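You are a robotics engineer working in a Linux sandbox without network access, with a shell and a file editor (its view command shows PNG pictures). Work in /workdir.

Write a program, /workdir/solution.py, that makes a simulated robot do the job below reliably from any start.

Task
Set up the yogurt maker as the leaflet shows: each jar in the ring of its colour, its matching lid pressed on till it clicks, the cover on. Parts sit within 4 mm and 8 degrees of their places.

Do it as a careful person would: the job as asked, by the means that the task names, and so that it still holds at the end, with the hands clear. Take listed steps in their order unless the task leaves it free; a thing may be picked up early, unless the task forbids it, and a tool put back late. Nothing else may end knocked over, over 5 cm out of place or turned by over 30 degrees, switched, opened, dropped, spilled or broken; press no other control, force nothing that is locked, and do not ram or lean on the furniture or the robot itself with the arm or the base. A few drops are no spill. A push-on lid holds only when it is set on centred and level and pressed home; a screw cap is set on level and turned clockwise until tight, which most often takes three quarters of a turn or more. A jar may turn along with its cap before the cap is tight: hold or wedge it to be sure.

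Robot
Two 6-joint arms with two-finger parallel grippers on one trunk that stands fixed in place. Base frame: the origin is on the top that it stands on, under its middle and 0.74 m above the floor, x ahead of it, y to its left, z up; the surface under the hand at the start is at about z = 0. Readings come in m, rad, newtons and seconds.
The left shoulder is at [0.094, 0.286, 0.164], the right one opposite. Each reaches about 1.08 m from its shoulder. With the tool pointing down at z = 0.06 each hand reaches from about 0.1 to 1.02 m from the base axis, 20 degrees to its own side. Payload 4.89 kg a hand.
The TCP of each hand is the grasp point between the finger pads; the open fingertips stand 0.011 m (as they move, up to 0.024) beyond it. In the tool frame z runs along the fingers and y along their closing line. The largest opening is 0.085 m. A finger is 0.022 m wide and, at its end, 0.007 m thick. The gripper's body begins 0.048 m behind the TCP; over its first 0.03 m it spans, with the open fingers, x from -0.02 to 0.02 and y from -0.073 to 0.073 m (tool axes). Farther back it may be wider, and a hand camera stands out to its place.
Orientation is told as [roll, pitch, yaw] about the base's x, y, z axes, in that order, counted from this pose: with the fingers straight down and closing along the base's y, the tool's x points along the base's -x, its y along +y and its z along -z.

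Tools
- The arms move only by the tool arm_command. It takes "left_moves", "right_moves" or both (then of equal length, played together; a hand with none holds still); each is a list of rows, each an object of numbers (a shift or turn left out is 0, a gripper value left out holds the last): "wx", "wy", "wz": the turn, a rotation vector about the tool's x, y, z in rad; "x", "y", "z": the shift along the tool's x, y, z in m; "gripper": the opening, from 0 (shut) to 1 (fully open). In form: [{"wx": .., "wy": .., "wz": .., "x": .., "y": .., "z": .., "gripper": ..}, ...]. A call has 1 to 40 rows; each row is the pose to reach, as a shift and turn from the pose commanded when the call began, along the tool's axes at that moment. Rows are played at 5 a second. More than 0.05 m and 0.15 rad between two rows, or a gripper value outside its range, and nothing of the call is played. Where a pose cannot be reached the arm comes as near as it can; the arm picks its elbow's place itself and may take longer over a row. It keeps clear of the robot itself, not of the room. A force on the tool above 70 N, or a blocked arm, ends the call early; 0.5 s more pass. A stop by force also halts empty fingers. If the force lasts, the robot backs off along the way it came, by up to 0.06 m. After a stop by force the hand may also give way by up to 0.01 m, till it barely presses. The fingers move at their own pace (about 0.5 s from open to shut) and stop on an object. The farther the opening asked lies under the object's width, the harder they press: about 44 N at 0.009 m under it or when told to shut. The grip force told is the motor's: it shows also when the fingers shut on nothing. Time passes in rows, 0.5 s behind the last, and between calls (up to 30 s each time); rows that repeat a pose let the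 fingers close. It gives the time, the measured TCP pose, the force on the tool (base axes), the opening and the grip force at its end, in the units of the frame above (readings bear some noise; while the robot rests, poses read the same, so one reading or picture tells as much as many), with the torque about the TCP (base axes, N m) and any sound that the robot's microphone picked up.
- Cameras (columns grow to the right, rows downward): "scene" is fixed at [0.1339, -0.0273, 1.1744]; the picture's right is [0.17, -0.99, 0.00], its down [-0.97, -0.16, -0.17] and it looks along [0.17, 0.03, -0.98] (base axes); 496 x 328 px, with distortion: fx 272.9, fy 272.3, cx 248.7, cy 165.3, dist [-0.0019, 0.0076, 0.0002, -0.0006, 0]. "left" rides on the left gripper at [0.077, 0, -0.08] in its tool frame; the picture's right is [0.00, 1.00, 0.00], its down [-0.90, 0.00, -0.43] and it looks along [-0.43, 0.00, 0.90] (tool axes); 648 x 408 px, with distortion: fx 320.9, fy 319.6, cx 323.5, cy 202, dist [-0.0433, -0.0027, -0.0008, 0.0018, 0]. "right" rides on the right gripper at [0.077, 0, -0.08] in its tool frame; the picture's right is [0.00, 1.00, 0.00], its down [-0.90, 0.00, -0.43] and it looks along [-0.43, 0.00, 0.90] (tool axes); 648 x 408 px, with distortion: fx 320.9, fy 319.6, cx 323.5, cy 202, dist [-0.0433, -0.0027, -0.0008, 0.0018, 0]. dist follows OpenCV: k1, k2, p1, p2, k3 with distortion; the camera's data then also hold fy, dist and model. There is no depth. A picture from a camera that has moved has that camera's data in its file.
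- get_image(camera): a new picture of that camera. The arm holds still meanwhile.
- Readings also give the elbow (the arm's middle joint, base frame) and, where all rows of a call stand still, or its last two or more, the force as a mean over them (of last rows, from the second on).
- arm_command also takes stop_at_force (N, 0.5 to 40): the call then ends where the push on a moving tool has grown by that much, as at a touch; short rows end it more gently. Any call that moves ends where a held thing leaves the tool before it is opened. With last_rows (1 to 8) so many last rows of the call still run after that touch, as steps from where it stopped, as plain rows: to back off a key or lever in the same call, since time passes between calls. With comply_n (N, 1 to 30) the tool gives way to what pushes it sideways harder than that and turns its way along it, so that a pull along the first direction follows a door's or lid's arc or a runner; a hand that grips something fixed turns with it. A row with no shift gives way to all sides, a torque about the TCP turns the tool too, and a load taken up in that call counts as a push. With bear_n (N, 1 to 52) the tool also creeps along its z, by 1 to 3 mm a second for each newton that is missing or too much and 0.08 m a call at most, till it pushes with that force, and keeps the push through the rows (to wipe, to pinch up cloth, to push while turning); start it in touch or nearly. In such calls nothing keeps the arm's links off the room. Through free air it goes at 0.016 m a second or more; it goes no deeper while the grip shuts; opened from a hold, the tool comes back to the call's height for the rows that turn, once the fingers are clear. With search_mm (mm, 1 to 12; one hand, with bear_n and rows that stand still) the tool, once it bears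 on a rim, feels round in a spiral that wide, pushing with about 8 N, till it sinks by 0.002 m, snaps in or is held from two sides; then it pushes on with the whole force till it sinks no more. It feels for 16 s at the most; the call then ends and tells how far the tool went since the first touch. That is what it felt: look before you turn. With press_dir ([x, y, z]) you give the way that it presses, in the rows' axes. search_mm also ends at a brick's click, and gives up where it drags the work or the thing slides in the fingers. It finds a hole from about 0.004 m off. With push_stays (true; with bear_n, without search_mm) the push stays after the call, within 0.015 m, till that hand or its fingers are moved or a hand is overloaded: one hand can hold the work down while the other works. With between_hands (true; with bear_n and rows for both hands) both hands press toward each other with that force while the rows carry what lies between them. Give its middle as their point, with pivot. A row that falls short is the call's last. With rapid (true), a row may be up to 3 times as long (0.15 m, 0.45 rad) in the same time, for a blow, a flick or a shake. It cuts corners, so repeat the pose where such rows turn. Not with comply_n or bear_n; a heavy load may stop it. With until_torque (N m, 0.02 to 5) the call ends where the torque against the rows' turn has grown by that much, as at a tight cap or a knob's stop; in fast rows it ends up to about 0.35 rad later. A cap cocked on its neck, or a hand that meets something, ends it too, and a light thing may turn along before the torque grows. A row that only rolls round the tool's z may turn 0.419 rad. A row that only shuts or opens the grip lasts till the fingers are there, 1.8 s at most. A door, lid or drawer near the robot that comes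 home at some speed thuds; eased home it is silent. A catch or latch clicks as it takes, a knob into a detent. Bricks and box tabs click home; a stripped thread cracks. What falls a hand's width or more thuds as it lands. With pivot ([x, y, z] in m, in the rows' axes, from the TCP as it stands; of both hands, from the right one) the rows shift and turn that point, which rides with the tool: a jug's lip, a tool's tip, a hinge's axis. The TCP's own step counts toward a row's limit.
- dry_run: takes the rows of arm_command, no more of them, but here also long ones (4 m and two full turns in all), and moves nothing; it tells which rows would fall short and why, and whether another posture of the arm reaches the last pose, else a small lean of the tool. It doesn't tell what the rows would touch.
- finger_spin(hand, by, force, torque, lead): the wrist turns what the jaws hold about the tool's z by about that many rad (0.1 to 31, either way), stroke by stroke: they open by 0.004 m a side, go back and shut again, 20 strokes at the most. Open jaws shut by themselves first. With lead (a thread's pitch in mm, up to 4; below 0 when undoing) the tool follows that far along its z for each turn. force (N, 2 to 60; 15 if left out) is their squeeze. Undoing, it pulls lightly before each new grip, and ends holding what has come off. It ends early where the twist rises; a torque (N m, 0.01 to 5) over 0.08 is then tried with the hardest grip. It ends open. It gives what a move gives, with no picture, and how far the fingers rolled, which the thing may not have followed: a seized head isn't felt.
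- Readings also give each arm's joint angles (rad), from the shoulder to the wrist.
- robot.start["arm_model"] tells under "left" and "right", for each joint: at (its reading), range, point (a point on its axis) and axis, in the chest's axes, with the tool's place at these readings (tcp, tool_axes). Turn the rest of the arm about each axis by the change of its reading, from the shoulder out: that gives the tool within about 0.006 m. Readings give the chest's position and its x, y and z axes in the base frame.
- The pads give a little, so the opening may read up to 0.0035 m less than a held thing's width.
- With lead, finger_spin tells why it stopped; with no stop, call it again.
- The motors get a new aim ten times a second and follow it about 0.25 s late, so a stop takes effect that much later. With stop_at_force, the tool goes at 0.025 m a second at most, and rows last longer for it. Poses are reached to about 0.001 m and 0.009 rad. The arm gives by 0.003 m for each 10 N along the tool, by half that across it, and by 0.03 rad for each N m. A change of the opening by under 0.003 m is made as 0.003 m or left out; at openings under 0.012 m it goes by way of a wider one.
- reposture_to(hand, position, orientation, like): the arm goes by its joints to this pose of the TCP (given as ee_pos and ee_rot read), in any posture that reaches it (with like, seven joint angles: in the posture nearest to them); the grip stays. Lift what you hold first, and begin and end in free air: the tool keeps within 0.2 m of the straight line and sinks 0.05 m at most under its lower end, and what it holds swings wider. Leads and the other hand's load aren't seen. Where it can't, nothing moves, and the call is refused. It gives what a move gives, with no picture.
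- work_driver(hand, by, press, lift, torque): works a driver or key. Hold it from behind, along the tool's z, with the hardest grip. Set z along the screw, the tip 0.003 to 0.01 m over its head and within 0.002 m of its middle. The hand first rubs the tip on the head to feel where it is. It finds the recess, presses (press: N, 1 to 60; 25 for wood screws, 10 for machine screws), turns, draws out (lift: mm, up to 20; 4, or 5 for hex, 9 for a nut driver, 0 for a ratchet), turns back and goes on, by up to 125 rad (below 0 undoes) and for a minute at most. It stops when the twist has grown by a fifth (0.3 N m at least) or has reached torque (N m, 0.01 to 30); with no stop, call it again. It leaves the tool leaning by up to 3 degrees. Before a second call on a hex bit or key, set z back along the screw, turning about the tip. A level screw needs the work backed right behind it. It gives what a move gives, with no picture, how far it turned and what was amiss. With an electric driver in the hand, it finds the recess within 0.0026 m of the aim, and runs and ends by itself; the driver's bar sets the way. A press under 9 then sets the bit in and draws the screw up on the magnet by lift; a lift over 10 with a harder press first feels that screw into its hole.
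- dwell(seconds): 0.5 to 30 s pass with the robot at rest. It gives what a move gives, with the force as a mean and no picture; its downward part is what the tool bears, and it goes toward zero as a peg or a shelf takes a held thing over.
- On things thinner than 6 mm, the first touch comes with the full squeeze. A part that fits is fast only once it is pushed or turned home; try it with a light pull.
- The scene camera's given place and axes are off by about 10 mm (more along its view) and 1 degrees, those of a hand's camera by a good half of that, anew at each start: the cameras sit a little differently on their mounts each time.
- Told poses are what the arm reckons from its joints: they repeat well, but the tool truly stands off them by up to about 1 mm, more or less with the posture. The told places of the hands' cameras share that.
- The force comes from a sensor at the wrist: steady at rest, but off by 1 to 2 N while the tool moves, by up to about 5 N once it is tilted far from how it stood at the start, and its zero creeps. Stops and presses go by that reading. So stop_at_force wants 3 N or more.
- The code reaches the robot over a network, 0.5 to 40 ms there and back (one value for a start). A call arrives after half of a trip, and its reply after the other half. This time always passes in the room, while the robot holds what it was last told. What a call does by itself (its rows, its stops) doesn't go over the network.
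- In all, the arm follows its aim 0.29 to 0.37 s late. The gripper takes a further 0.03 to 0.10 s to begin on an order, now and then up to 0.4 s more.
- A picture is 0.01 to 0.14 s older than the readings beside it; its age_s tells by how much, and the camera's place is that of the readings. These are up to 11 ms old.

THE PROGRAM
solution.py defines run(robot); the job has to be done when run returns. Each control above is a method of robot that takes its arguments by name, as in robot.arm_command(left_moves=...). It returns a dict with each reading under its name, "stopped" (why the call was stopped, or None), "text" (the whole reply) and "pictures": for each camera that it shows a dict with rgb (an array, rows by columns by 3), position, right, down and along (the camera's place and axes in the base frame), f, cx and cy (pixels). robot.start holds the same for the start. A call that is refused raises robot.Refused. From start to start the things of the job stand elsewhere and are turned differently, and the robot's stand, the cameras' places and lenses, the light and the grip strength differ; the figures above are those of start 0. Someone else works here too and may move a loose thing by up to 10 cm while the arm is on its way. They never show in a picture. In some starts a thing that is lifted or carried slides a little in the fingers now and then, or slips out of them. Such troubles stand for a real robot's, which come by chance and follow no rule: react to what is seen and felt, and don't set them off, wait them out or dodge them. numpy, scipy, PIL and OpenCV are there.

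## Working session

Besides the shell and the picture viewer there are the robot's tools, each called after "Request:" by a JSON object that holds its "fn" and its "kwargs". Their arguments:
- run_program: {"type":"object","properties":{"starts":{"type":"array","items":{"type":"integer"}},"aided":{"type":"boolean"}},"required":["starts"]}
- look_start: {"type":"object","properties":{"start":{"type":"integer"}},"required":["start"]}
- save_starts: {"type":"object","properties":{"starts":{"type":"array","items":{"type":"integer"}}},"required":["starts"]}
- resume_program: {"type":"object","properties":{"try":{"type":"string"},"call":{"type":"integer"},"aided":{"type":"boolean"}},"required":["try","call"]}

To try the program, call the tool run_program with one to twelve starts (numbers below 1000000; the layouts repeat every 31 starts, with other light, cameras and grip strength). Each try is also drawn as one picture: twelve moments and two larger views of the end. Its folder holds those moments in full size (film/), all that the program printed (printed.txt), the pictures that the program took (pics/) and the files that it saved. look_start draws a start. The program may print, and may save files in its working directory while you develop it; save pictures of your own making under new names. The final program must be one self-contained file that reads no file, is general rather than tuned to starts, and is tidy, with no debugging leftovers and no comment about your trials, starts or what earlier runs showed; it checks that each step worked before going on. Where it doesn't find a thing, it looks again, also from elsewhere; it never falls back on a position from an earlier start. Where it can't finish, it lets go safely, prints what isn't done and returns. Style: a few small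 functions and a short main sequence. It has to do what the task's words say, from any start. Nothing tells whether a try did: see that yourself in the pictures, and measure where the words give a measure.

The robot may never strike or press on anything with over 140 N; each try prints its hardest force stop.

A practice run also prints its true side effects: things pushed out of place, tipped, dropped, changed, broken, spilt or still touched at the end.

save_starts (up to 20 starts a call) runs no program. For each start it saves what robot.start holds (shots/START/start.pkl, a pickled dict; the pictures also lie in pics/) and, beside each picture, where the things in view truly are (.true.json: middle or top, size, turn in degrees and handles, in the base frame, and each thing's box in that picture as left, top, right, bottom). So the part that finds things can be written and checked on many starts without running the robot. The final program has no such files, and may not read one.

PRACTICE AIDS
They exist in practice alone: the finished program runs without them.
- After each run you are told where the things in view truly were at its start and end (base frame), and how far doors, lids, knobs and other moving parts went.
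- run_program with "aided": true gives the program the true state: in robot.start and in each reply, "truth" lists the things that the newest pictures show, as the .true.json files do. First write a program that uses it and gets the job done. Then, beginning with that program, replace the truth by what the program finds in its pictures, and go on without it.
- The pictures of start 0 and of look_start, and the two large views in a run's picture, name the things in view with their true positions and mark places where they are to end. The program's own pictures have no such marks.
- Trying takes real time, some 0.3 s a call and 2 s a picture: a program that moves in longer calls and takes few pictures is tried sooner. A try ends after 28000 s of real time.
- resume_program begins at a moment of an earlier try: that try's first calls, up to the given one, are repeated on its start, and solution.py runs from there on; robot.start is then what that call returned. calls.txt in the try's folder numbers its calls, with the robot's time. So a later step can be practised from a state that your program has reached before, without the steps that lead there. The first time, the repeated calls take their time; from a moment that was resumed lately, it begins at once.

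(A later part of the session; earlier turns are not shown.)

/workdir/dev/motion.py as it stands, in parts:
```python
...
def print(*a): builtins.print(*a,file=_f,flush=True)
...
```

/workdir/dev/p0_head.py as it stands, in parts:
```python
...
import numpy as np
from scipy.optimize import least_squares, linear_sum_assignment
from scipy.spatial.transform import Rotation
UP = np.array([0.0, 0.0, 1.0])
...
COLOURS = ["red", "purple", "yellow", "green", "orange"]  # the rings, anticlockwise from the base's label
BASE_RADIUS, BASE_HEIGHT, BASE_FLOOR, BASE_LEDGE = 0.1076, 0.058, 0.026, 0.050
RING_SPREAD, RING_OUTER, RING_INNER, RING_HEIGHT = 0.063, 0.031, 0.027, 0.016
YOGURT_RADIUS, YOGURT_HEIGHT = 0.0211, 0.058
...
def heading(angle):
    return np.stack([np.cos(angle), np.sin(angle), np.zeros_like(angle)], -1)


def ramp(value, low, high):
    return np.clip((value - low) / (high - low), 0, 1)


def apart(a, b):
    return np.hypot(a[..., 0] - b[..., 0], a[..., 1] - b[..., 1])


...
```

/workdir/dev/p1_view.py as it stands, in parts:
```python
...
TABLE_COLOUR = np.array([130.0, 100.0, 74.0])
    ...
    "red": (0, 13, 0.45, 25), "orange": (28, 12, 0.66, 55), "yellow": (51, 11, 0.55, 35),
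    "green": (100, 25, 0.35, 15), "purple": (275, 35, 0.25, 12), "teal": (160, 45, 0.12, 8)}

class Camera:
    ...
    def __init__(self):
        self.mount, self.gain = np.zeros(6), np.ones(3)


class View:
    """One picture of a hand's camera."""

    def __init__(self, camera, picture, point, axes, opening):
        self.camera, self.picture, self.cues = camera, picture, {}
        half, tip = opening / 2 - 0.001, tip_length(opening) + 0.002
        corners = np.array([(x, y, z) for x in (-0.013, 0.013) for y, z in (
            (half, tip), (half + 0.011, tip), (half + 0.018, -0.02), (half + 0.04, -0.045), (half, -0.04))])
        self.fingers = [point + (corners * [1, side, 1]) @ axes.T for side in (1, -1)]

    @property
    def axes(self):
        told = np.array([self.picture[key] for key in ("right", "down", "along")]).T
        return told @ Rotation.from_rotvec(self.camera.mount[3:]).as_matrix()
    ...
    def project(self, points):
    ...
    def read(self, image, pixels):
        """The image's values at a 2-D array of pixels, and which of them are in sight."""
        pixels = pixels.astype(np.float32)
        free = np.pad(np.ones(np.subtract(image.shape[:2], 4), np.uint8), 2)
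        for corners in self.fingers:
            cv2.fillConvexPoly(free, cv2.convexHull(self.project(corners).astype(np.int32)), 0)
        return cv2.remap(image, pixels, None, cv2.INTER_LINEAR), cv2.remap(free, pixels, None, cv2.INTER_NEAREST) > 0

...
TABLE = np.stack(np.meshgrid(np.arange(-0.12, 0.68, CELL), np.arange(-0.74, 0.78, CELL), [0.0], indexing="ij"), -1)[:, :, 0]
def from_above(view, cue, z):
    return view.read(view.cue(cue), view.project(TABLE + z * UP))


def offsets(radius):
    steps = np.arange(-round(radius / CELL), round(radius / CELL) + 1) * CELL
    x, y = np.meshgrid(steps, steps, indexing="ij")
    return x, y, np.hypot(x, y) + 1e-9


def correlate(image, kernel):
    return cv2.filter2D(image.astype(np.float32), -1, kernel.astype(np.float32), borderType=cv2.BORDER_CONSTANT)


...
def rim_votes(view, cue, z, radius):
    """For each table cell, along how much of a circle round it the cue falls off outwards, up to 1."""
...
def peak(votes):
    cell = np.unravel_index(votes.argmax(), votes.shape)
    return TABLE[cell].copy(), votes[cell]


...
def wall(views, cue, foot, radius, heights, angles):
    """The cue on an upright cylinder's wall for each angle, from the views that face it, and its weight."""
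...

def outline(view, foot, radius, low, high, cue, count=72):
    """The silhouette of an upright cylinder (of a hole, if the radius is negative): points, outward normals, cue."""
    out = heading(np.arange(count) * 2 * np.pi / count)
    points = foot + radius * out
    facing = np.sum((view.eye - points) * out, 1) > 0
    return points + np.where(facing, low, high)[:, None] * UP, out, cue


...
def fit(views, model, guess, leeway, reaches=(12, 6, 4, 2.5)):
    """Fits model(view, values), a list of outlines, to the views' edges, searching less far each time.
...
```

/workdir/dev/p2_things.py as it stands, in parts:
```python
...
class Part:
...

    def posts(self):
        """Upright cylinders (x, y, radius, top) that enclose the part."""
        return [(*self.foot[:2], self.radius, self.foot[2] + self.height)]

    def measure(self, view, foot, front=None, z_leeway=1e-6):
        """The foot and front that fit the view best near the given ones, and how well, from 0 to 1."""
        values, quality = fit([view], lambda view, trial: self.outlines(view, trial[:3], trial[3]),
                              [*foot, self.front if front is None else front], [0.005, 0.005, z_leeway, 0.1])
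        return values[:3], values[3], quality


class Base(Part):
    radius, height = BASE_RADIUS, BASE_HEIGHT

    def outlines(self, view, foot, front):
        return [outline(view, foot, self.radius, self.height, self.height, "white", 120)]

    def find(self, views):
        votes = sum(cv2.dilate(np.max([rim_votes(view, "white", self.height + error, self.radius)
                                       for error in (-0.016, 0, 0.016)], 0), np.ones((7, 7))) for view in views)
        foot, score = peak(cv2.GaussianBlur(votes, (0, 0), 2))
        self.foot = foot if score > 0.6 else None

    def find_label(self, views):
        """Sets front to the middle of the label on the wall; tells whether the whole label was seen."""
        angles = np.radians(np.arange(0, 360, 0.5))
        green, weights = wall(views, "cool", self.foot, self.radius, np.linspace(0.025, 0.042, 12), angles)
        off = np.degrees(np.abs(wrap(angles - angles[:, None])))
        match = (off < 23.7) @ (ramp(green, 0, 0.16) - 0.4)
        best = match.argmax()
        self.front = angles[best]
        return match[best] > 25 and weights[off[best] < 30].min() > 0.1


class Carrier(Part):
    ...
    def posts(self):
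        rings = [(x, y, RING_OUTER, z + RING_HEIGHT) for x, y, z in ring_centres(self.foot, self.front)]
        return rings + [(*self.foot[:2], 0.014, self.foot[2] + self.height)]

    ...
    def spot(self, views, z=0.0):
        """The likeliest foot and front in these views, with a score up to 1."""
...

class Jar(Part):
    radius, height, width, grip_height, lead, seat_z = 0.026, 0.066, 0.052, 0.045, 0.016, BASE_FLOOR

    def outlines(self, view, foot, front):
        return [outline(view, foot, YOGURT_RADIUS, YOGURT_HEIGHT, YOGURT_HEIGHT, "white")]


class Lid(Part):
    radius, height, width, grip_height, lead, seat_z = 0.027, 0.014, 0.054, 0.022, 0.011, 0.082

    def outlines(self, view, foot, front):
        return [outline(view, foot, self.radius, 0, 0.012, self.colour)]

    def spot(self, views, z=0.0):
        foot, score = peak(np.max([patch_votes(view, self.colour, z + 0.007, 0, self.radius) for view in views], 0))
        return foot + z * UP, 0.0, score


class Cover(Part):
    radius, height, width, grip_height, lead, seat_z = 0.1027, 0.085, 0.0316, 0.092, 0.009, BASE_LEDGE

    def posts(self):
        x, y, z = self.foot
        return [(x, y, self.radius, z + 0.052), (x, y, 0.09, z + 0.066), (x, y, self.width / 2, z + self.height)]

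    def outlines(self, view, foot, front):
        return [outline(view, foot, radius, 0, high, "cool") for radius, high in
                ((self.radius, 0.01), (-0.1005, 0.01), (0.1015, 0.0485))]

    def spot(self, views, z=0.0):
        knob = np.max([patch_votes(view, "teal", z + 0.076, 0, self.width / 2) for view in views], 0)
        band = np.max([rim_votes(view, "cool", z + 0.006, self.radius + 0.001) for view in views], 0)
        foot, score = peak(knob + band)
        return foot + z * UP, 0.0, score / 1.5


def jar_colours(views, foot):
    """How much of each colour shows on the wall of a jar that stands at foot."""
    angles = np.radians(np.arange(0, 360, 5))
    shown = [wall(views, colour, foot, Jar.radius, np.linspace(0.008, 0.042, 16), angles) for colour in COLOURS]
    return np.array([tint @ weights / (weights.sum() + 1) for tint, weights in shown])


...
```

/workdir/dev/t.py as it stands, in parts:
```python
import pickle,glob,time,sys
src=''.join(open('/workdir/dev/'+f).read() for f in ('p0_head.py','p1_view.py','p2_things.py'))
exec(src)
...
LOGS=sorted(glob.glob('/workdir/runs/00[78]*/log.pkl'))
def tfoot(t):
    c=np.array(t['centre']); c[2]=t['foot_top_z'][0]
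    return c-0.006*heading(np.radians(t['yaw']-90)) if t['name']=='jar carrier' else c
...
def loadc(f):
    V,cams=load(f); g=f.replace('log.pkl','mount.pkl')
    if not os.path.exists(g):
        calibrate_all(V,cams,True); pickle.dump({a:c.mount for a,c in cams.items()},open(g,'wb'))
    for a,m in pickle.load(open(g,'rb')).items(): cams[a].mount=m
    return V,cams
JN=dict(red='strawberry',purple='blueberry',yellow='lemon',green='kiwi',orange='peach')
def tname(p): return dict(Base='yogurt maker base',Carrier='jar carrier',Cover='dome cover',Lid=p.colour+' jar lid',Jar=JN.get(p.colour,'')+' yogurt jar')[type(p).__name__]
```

View /workdir/dev/a.png

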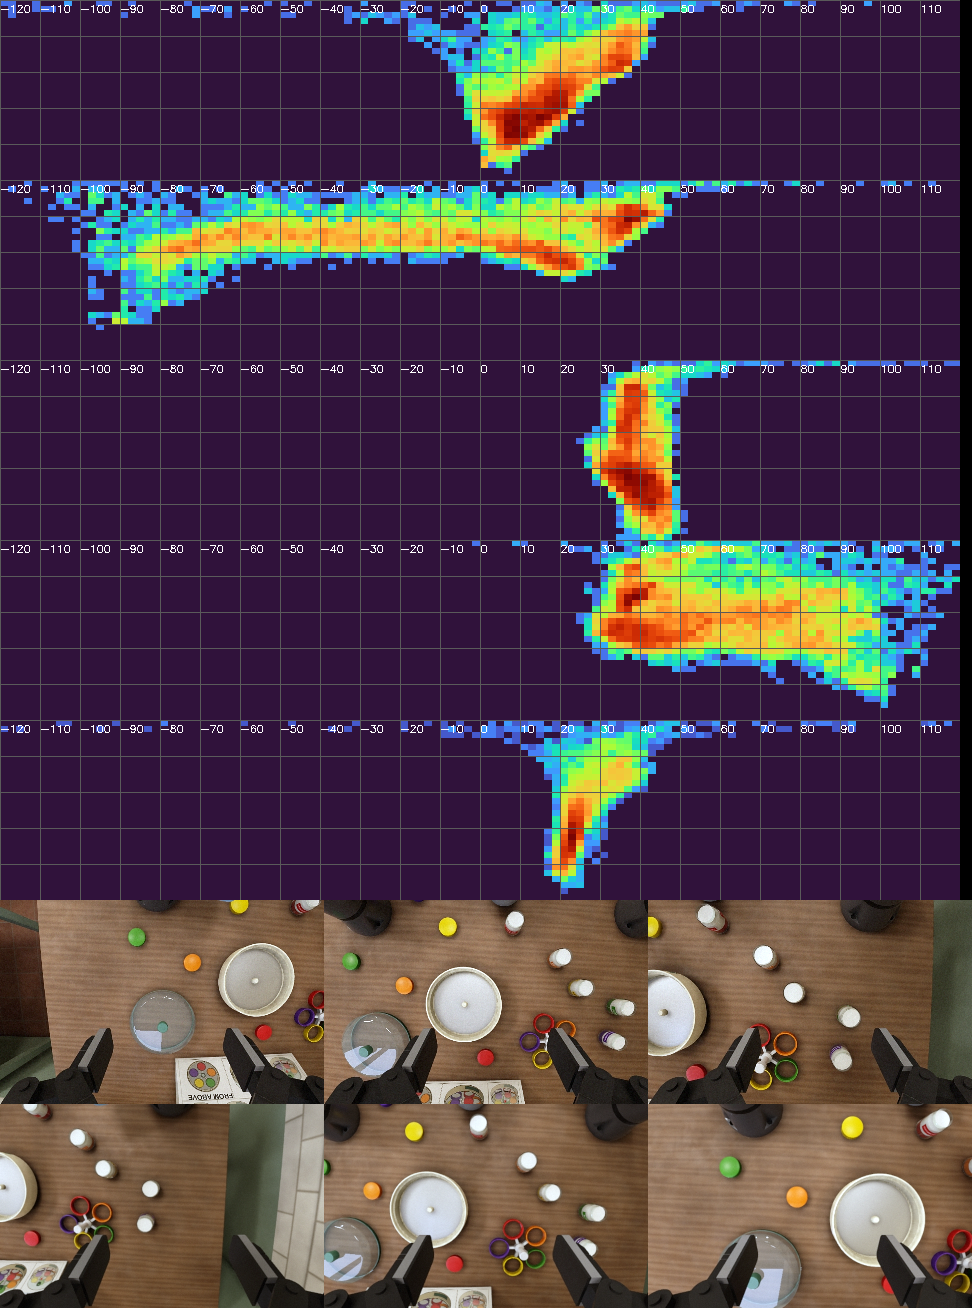

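```bash
cd /workdir/dev; python3 - <<'E'
s=open('p0_head.py').read()
s=s.replace('''BASE_RADIUS,''','''FRUITS = ["strawberry", "blueberry", "lemon", "kiwi", "peach"]  # what shows in the jars of these colours
BASE_RADIUS,''',1)
s=s.replace("import least_squares, linear_sum_assignment","import linear_sum_assignment")
open('p0_head.py','w').write(s)
s=open('p1_view.py').read()
s=s.replace('''"teal": (160, 45, 0.12, 8)}''','''"teal": (160, 45, 0.12, 8),
    "strawberry": (4, 11, 0.5, 12), "peach": (22, 7, 0.62, 20), "lemon": (43, 12, 0.58, 12),
    "kiwi": (84, 33, 0.25, 8), "blueberry": (305, 50, 0.16, 6)}''')
s=s.replace('''        self.mount, self.gain = np.zeros(6), np.ones(3)
''','''        self.mount, self.gain = np.zeros(6), np.ones(3)

    def balance(self, views):
        samples = [view.read(view.picture["rgb"], view.project(TABLE[110:320:2, 100:650:2])) for view in views]
        self.gain = TABLE_COLOUR / np.median(np.vstack([colours[seen] for colours, seen in samples]), 0)

    def calibrate(self, views, base):
        """Finds the mount that puts the base's rim at one place in all views; returns that place and the quality."""
        def model(view, trial):
            self.mount = trial[2:]
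            return base.outlines(view, np.r_[trial[:2], 0], 0)
        values, quality = fit(views, model, [*base.foot[:2], *np.zeros(6)], [0.02] * 2 + [0.005] * 3 + [0.012] * 3,
                              (20, 14, 10, 5, 2.5, 2.5))
        self.mount = values[2:]
        return np.r_[values[:2], 0], quality
''')
s=s.replace("def outline(","def outline(")
open('p1_view.py','w').write(s)

s=open('p2_things.py').read()
a=s.index("    def posts(self):"); b=s.index("class Base")
s=s[:a]+'''    def posts(self):
        """Upright tubes (x, y, inner radius, outer radius, top) that enclose the part."""
        return [(*self.foot[:2], 0, self.radius, self.foot[2] + self.height)]

    def measure(self, view, foot, front, z_leeway=1e-6):
        """The foot and front that fit the view best near the given ones, and how well, from 0 to 1."""
        values, quality = fit([view], lambda view, trial: self.outlines(view, trial[:3], trial[3]),
                              [*foot, front], [0.005, 0.005, z_leeway, 0.1])
        return values[:3], values[3], quality


'''+s[b:]
s=s.replace('''    radius, height = BASE_RADIUS, BASE_HEIGHT
''','''    radius, height = BASE_RADIUS, BASE_HEIGHT

    def posts(self):
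        return [(*self.foot[:2], 0.098, self.radius, self.height), (*self.foot[:2], 0, 0.098, BASE_FLOOR)]
''')
s=s.replace("(x, y, RING_OUTER, z + RING_HEIGHT)","(x, y, 0, RING_OUTER, z + RING_HEIGHT)").replace("(*self.foot[:2], 0.014, self","(*self.foot[:2], 0, 0.014, self")
s=s.replace("[(x, y, self.radius, z + 0.052), (x, y, 0.09, z + 0.066), (x, y, self.width / 2, z + self.height)]","[(x, y, 0, self.radius, z + 0.052), (x, y, 0, 0.09, z + 0.064), (x, y, 0, 0.016, z + self.height)]")
s=s.replace("weights[off[best] < 30].min() > 0.1","weights[off[best] < 28].min() > 0.01")
a=s.index("class Jar"); b=s.index("class Lid")
s=s[:a]+'''class Jar(Part):
    """While a jar lies on its side, foot is the point under its middle and front the way that its mouth points."""
    radius, height, width, grip_height, lead, seat_z = 0.026, 0.066, 0.052, 0.045, 0.016, BASE_FLOOR

    @property
    def fruit(self):
        return FRUITS[COLOURS.index(self.colour)]

    def posts(self):
        if not self.lying:
            return super().posts()
        return [(*(self.foot + along * heading(self.front))[:2], 0, 0.03, self.width) for along in (-0.016, 0.016)]

    def outlines(self, view, foot, front):
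        if not self.lying:
            return [outline(view, foot, YOGURT_RADIUS, YOGURT_HEIGHT, YOGURT_HEIGHT, "white")]
        axis, side, middle = heading(front), heading(front + np.pi / 2), foot + self.radius * UP
        turn = np.linspace(-0.9, 0.9, 20)[:, None]
        arch = middle + 0.0235 * (np.sin(turn) * side + np.cos(turn) * UP)
        flank = middle + np.linspace(-0.012, 0.018, 20)[:, None] * axis
        contours = [(arch - 0.015 * axis, -axis), (flank + 0.0235 * side, side), (flank - 0.0235 * side, -side)]
        return [(points, np.tile(out, (20, 1)), "white") for points, out in contours]

    def spot_lying(self, views):
        """The likeliest foot and front for the jar on its side: a band of fruit beside a white body."""
        x, y, _ = offsets(0.05)
        spots = []
        for view in views:
            fruit, seen = from_above(view, self.fruit, 0.04)
            white = ramp(from_above(view, "white", 0.04)[0], 0.4, 0.55) * seen
            fruit = fruit * seen
            for front in np.radians(np.arange(0, 360, 10)):
                along, across = x * np.cos(front) + y * np.sin(front), np.abs(y * np.cos(front) - x * np.sin(front))
                bottom = (np.abs(along + 0.023) < 0.006) & (across < 0.018)
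                body = ((np.abs(along + 0.009) < 0.004) | (np.abs(along - 0.016) < 0.005)) & (across < 0.018)
                around = (np.abs(along) < 0.04) & (across < 0.038) & ((across > 0.029) | (along > 0.034))
                votes = np.minimum(correlate(fruit, bottom / bottom.sum()), correlate(white, body / body.sum()))
                foot, score = peak(votes - correlate(np.maximum(white, fruit), around / around.sum()))
                spots.append((foot, front, score))
        return max(spots, key=lambda spot: spot[2])


'''+s[b:]
a=s.index("def jar_colours")
s=s[:a]+'''def fruit_shown(views, foot):
    """How much of each fruit shows on the wall of a jar that stands at foot."""
    angles = np.radians(np.arange(0, 360, 5))
    shown = [wall(views, fruit, foot, Jar.radius, np.linspace(0.008, 0.042, 16), angles) for fruit in FRUITS]
    return np.array([tint @ weights / (weights.sum() + 1) for tint, weights in shown])


def standing_jars(views, free):
    """The feet of the jars that stand on free table cells, known by the white disc of their yogurt."""
    disc = offsets(0.016)[2] < 0.016
    votes = free * np.max([rim_votes(view, "white", YOGURT_HEIGHT, YOGURT_RADIUS)
                           * correlate(ramp(from_above(view, "white", YOGURT_HEIGHT)[0], 0.35, 0.5), disc / disc.sum())
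                           for view in views], 0)
    feet = []
    while votes.max() > JAR_LEAST:
        feet.append(peak(votes))
        votes[apart(TABLE, feet[-1][0]) < 0.045] = 0
    return feet
'''
open('p2_things.py','w').write(s)
E
cat > t6.py <<'E'
from t import *
import t as tt
tt.JAR_LEAST=0.4
for f in LOGS:
    V,cams=loadc(f); S=[v for v in V if v.tag in('survey','calib')]
    T={}
    for v in S: T.update(v.T)
    b=Base(); b.foot=tfoot(T[tname(b)]); ok=b.find_label(S)
    out=f"{f[14:25]} label {ok} "
    for foot,s in standing_jars(S,apart(TABLE,b.foot)>0.13)[:7]:
        d=[apart(foot,tfoot(T[JN[c]+' yogurt jar'])) if JN[c]+' yogurt jar' in T else 9 for c in COLOURS]; k=np.argmin(d); e=fruit_shown(S,foot)
        out+=f"| {s:.2f} {COLOURS[k][0]} {e[k]:.2f}/{np.delete(e,k).max():.2f}" if d[k]<0.02 else f"| F {s:.2f} {e.max():.2f}"
    print(out)
    out='    hover'
    for v in V:
        if v.tag=='hover' and 'yogurt' in v.name:
            k=[JN[c]+' yogurt jar' for c in COLOURS].index(v.name); p=tfoot(v.T[v.name]); e=fruit_shown([v],p)
            s=[s for foot,s in standing_jars([v],apart(TABLE,p)<0.01)]+[0]
            out+=f"| {s[0]:.2f} {COLOURS[k][0]} {e[k]:.2f}/{np.delete(e,k).max():.2f}"
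        if v.tag=='lost' and 'yogurt' in v.name:
            j=Jar(COLOURS[FRUITS.index(v.name.split()[0])]); j.lying=True; foot,front,s=j.spot_lying([v]); t=v.T[v.name]
            print('lying',foot*1000,np.degrees(front),s,j.measure(v,foot,front),t['centre'],t['yaw'],[s for _,s in standing_jars([v],apart(TABLE,foot)<0.05)], 'false',j.spot_lying(S)[2])
    if len(out)>10: print(out)
E
python3 t6.py
```

```text
007_start1/ label False | 0.93 g 0.54/0.04| 0.92 p 0.23/0.00| 0.92 r 0.47/0.07| 0.91 y 0.58/0.00| 0.84 o 0.40/0.00| F 0.54 0.00| F 0.53 0.03
007_start2/ label True | 0.92 g 0.41/0.00| 0.92 o 0.39/0.00| 0.92 y 0.63/0.08| 0.92 r 0.49/0.06| 0.89 p 0.39/0.00| F 0.53 0.00| F 0.53 0.02
007_start22 label True | 0.92 o 0.51/0.00| 0.92 p 0.24/0.00| 0.91 r 0.53/0.03| 0.91 y 0.49/0.01| 0.89 g 0.57/0.01| F 0.56 0.00| F 0.52 0.00
007_start8/ label False | 0.92 r 0.43/0.08| 0.92 y 0.58/0.00| 0.90 g 0.62/0.08| 0.89 o 0.54/0.00| 0.88 p 0.45/0.01| F 0.58 0.04| F 0.50 0.03
008_start0/ label False | 0.91 o 0.24/0.02| 0.89 r 0.46/0.02| 0.88 y 0.41/0.01| 0.86 p 0.55/0.00| 0.77 g 0.49/0.00| F 0.49 0.06| F 0.49 0.01
lying [402. 446.   0.] 0.0 0.79172444 (array([0.4 , 0.45, 0.  ]), np.float64(0.16779725684080382), np.float64(0.85)) [0.398, 0.445, 0.026] 100.0 [np.float32(0.48042762)] false 0.68701774
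    hover| 0.88 o 0.35/0.00| 0.87 r 0.50/0.07| 0.81 p 0.36/0.00| 0.87 g 0.31/0.00| 0.70 y 0.38/0.02
008_start11 label False | 0.93 p 0.40/0.00| 0.93 g 0.51/0.00| 0.92 o 0.34/0.00| 0.92 y 0.58/0.06| 0.91 r 0.49/0.09| F 0.57 0.00| F 0.56 0.12
lying [202.  16.   0.] 320.0 0.8747978 (array([0.2 , 0.01, 0.  ]), np.float64(5.490859453728869), np.float64(0.6833333333333333)) [0.197, 0.013, 0.025] 45.0 [np.float32(0.52159506)] false 0.5022613
    hover| 0.92 y 0.89/0.02| 0.92 r 0.53/0.04| 0.92 g 0.70/0.02| 0.91 o 0.57/0.00| 0.90 p 0.49/0.00
008_start20 label False | 0.93 o 0.50/0.00| 0.92 g 0.51/0.03| 0.92 y 0.40/0.00| 0.92 p 0.53/0.00| 0.77 r 0.54/0.04| F 0.58 0.01| F 0.54 0.01
    hover| 0.83 g 0.31/0.15| 0.83 o 0.20/0.00| 0.86 y 0.64/0.03| 0.89 p 0.20/0.00| 0.86 r 0.42/0.13
008_start29 label True | 0.94 y 0.49/0.02| 0.93 g 0.53/0.00| 0.93 o 0.42/0.00| 0.92 p 0.60/0.00| 0.91 r 0.52/0.04| F 0.56 0.01| F 0.54 0.01
    hover| 0.89 p 0.32/0.00| 0.90 r 0.07/0.17| 0.90 y 0.82/0.04| 0.91 o 0.47/0.00| 0.89 g 0.17/0.03
008_start3/ label False | 0.92 y 0.54/0.00| 0.92 g 0.52/0.07| 0.91 o 0.53/0.00| 0.91 p 0.49/0.01| 0.90 r 0.58/0.04| F 0.56 0.04| F 0.51 0.03
    hover| 0.88 r 0.49/0.21| 0.42 p 0.13/0.02| 0.88 y 0.42/0.01| 0.87 g 0.20/0.14| 0.86 o 0.50/0.00
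008_start6/ label True | 0.92 r 0.43/0.02| 0.91 p 0.56/0.00| 0.90 y 0.55/0.04| 0.90 g 0.55/0.00| 0.89 o 0.36/0.00| F 0.64 0.00| F 0.52 0.00
    hover| 0.90 g 0.13/0.07| 0.88 p 0.46/0.00| 0.90 r 0.57/0.15| 0.89 o 0.63/0.00| 0.79 y 0.49/0.06
```

```bash
cd /workdir/dev; sed -i 's/\[0\], 0.35, 0.5), disc/[0], 0.3, 0.42), disc/; s/JAR_LEAST/0.67/; s/feet.append(peak(votes))/feet.append(peak(votes)[0])/; s/feet\[-1\]\[0\])/feet[-1])/' p2_things.py; cat > t8.py <<'E'
from t import *
for f in LOGS:
    V,cams=loadc(f); S=[v for v in V if v.tag in('survey','calib')]
    t=S[1].T['yogurt maker base']
    angles = np.radians(np.arange(-40, 41, 4)+t['yaw']-90)
    green, weights = wall(S, "cool", tfoot(t), BASE_RADIUS, np.linspace(0.025, 0.042, 12), angles)
    print(green,weights.min().round(1))
E
python3 t8.py
```

```text
[-0.15 -0.15 -0.16 -0.15 -0.01  0.07  0.03  0.02  0.02 -0.02  0.02 -0.03 -0.01  0.01  0.03  0.06 -0.09 -0.14 -0.14 -0.14 -0.14] 2.7
[-0.02 -0.02 -0.02 -0.02  0.02  0.3   0.17  0.19  0.17  0.09  0.12  0.09  0.08  0.09  0.09  0.16 -0.08 -0.11 -0.14 -0.16 -0.18] 2.4
[-0.11 -0.1  -0.11 -0.11 -0.03  0.2   0.11  0.1   0.13  0.12  0.19  0.16  0.15  0.16  0.13  0.16  0.   -0.1  -0.1  -0.11 -0.11] 2.5
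[-0.18 -0.18 -0.17 -0.17 -0.11  0.14  0.08  0.05  0.12  0.05  0.08  0.06  0.07  0.08  0.1   0.12 -0.03 -0.14 -0.14 -0.14 -0.14] 2.6
[-0.14 -0.13 -0.13 -0.14 -0.03  0.13  0.08  0.07  0.1   0.08  0.11  0.07  0.06  0.06  0.06  0.1  -0.06 -0.12 -0.13 -0.13 -0.13] 2.4
[-0.17 -0.17 -0.18 -0.18  0.09  0.06  0.05  0.06  0.08  0.05  0.13  0.04  0.05  0.05  0.05  0.14 -0.11 -0.14 -0.14 -0.13 -0.13] 2.7
[-0.14 -0.15 -0.15 -0.15  0.2   0.1   0.09  0.09  0.11  0.09  0.19  0.07  0.09  0.09  0.08  0.15 -0.07 -0.12 -0.12 -0.12 -0.12] 2.8
[-0.09 -0.08 -0.08 -0.08  0.22  0.15  0.15  0.15  0.16  0.15  0.21  0.14  0.12  0.14  0.12  0.16  0.01 -0.06 -0.07 -0.06 -0.06] 2.4
[-0.15 -0.15 -0.15 -0.15  0.    0.1   0.05  0.04  0.08  0.04  0.14  0.06  0.05  0.07  0.09  0.14 -0.06 -0.11 -0.1  -0.1  -0.11] 2.0
[-0.14 -0.14 -0.14 -0.12  0.11  0.17  0.15  0.17  0.18  0.15  0.21  0.16  0.16  0.15  0.13  0.16  0.06 -0.11 -0.11 -0.11 -0.11] 2.8
```

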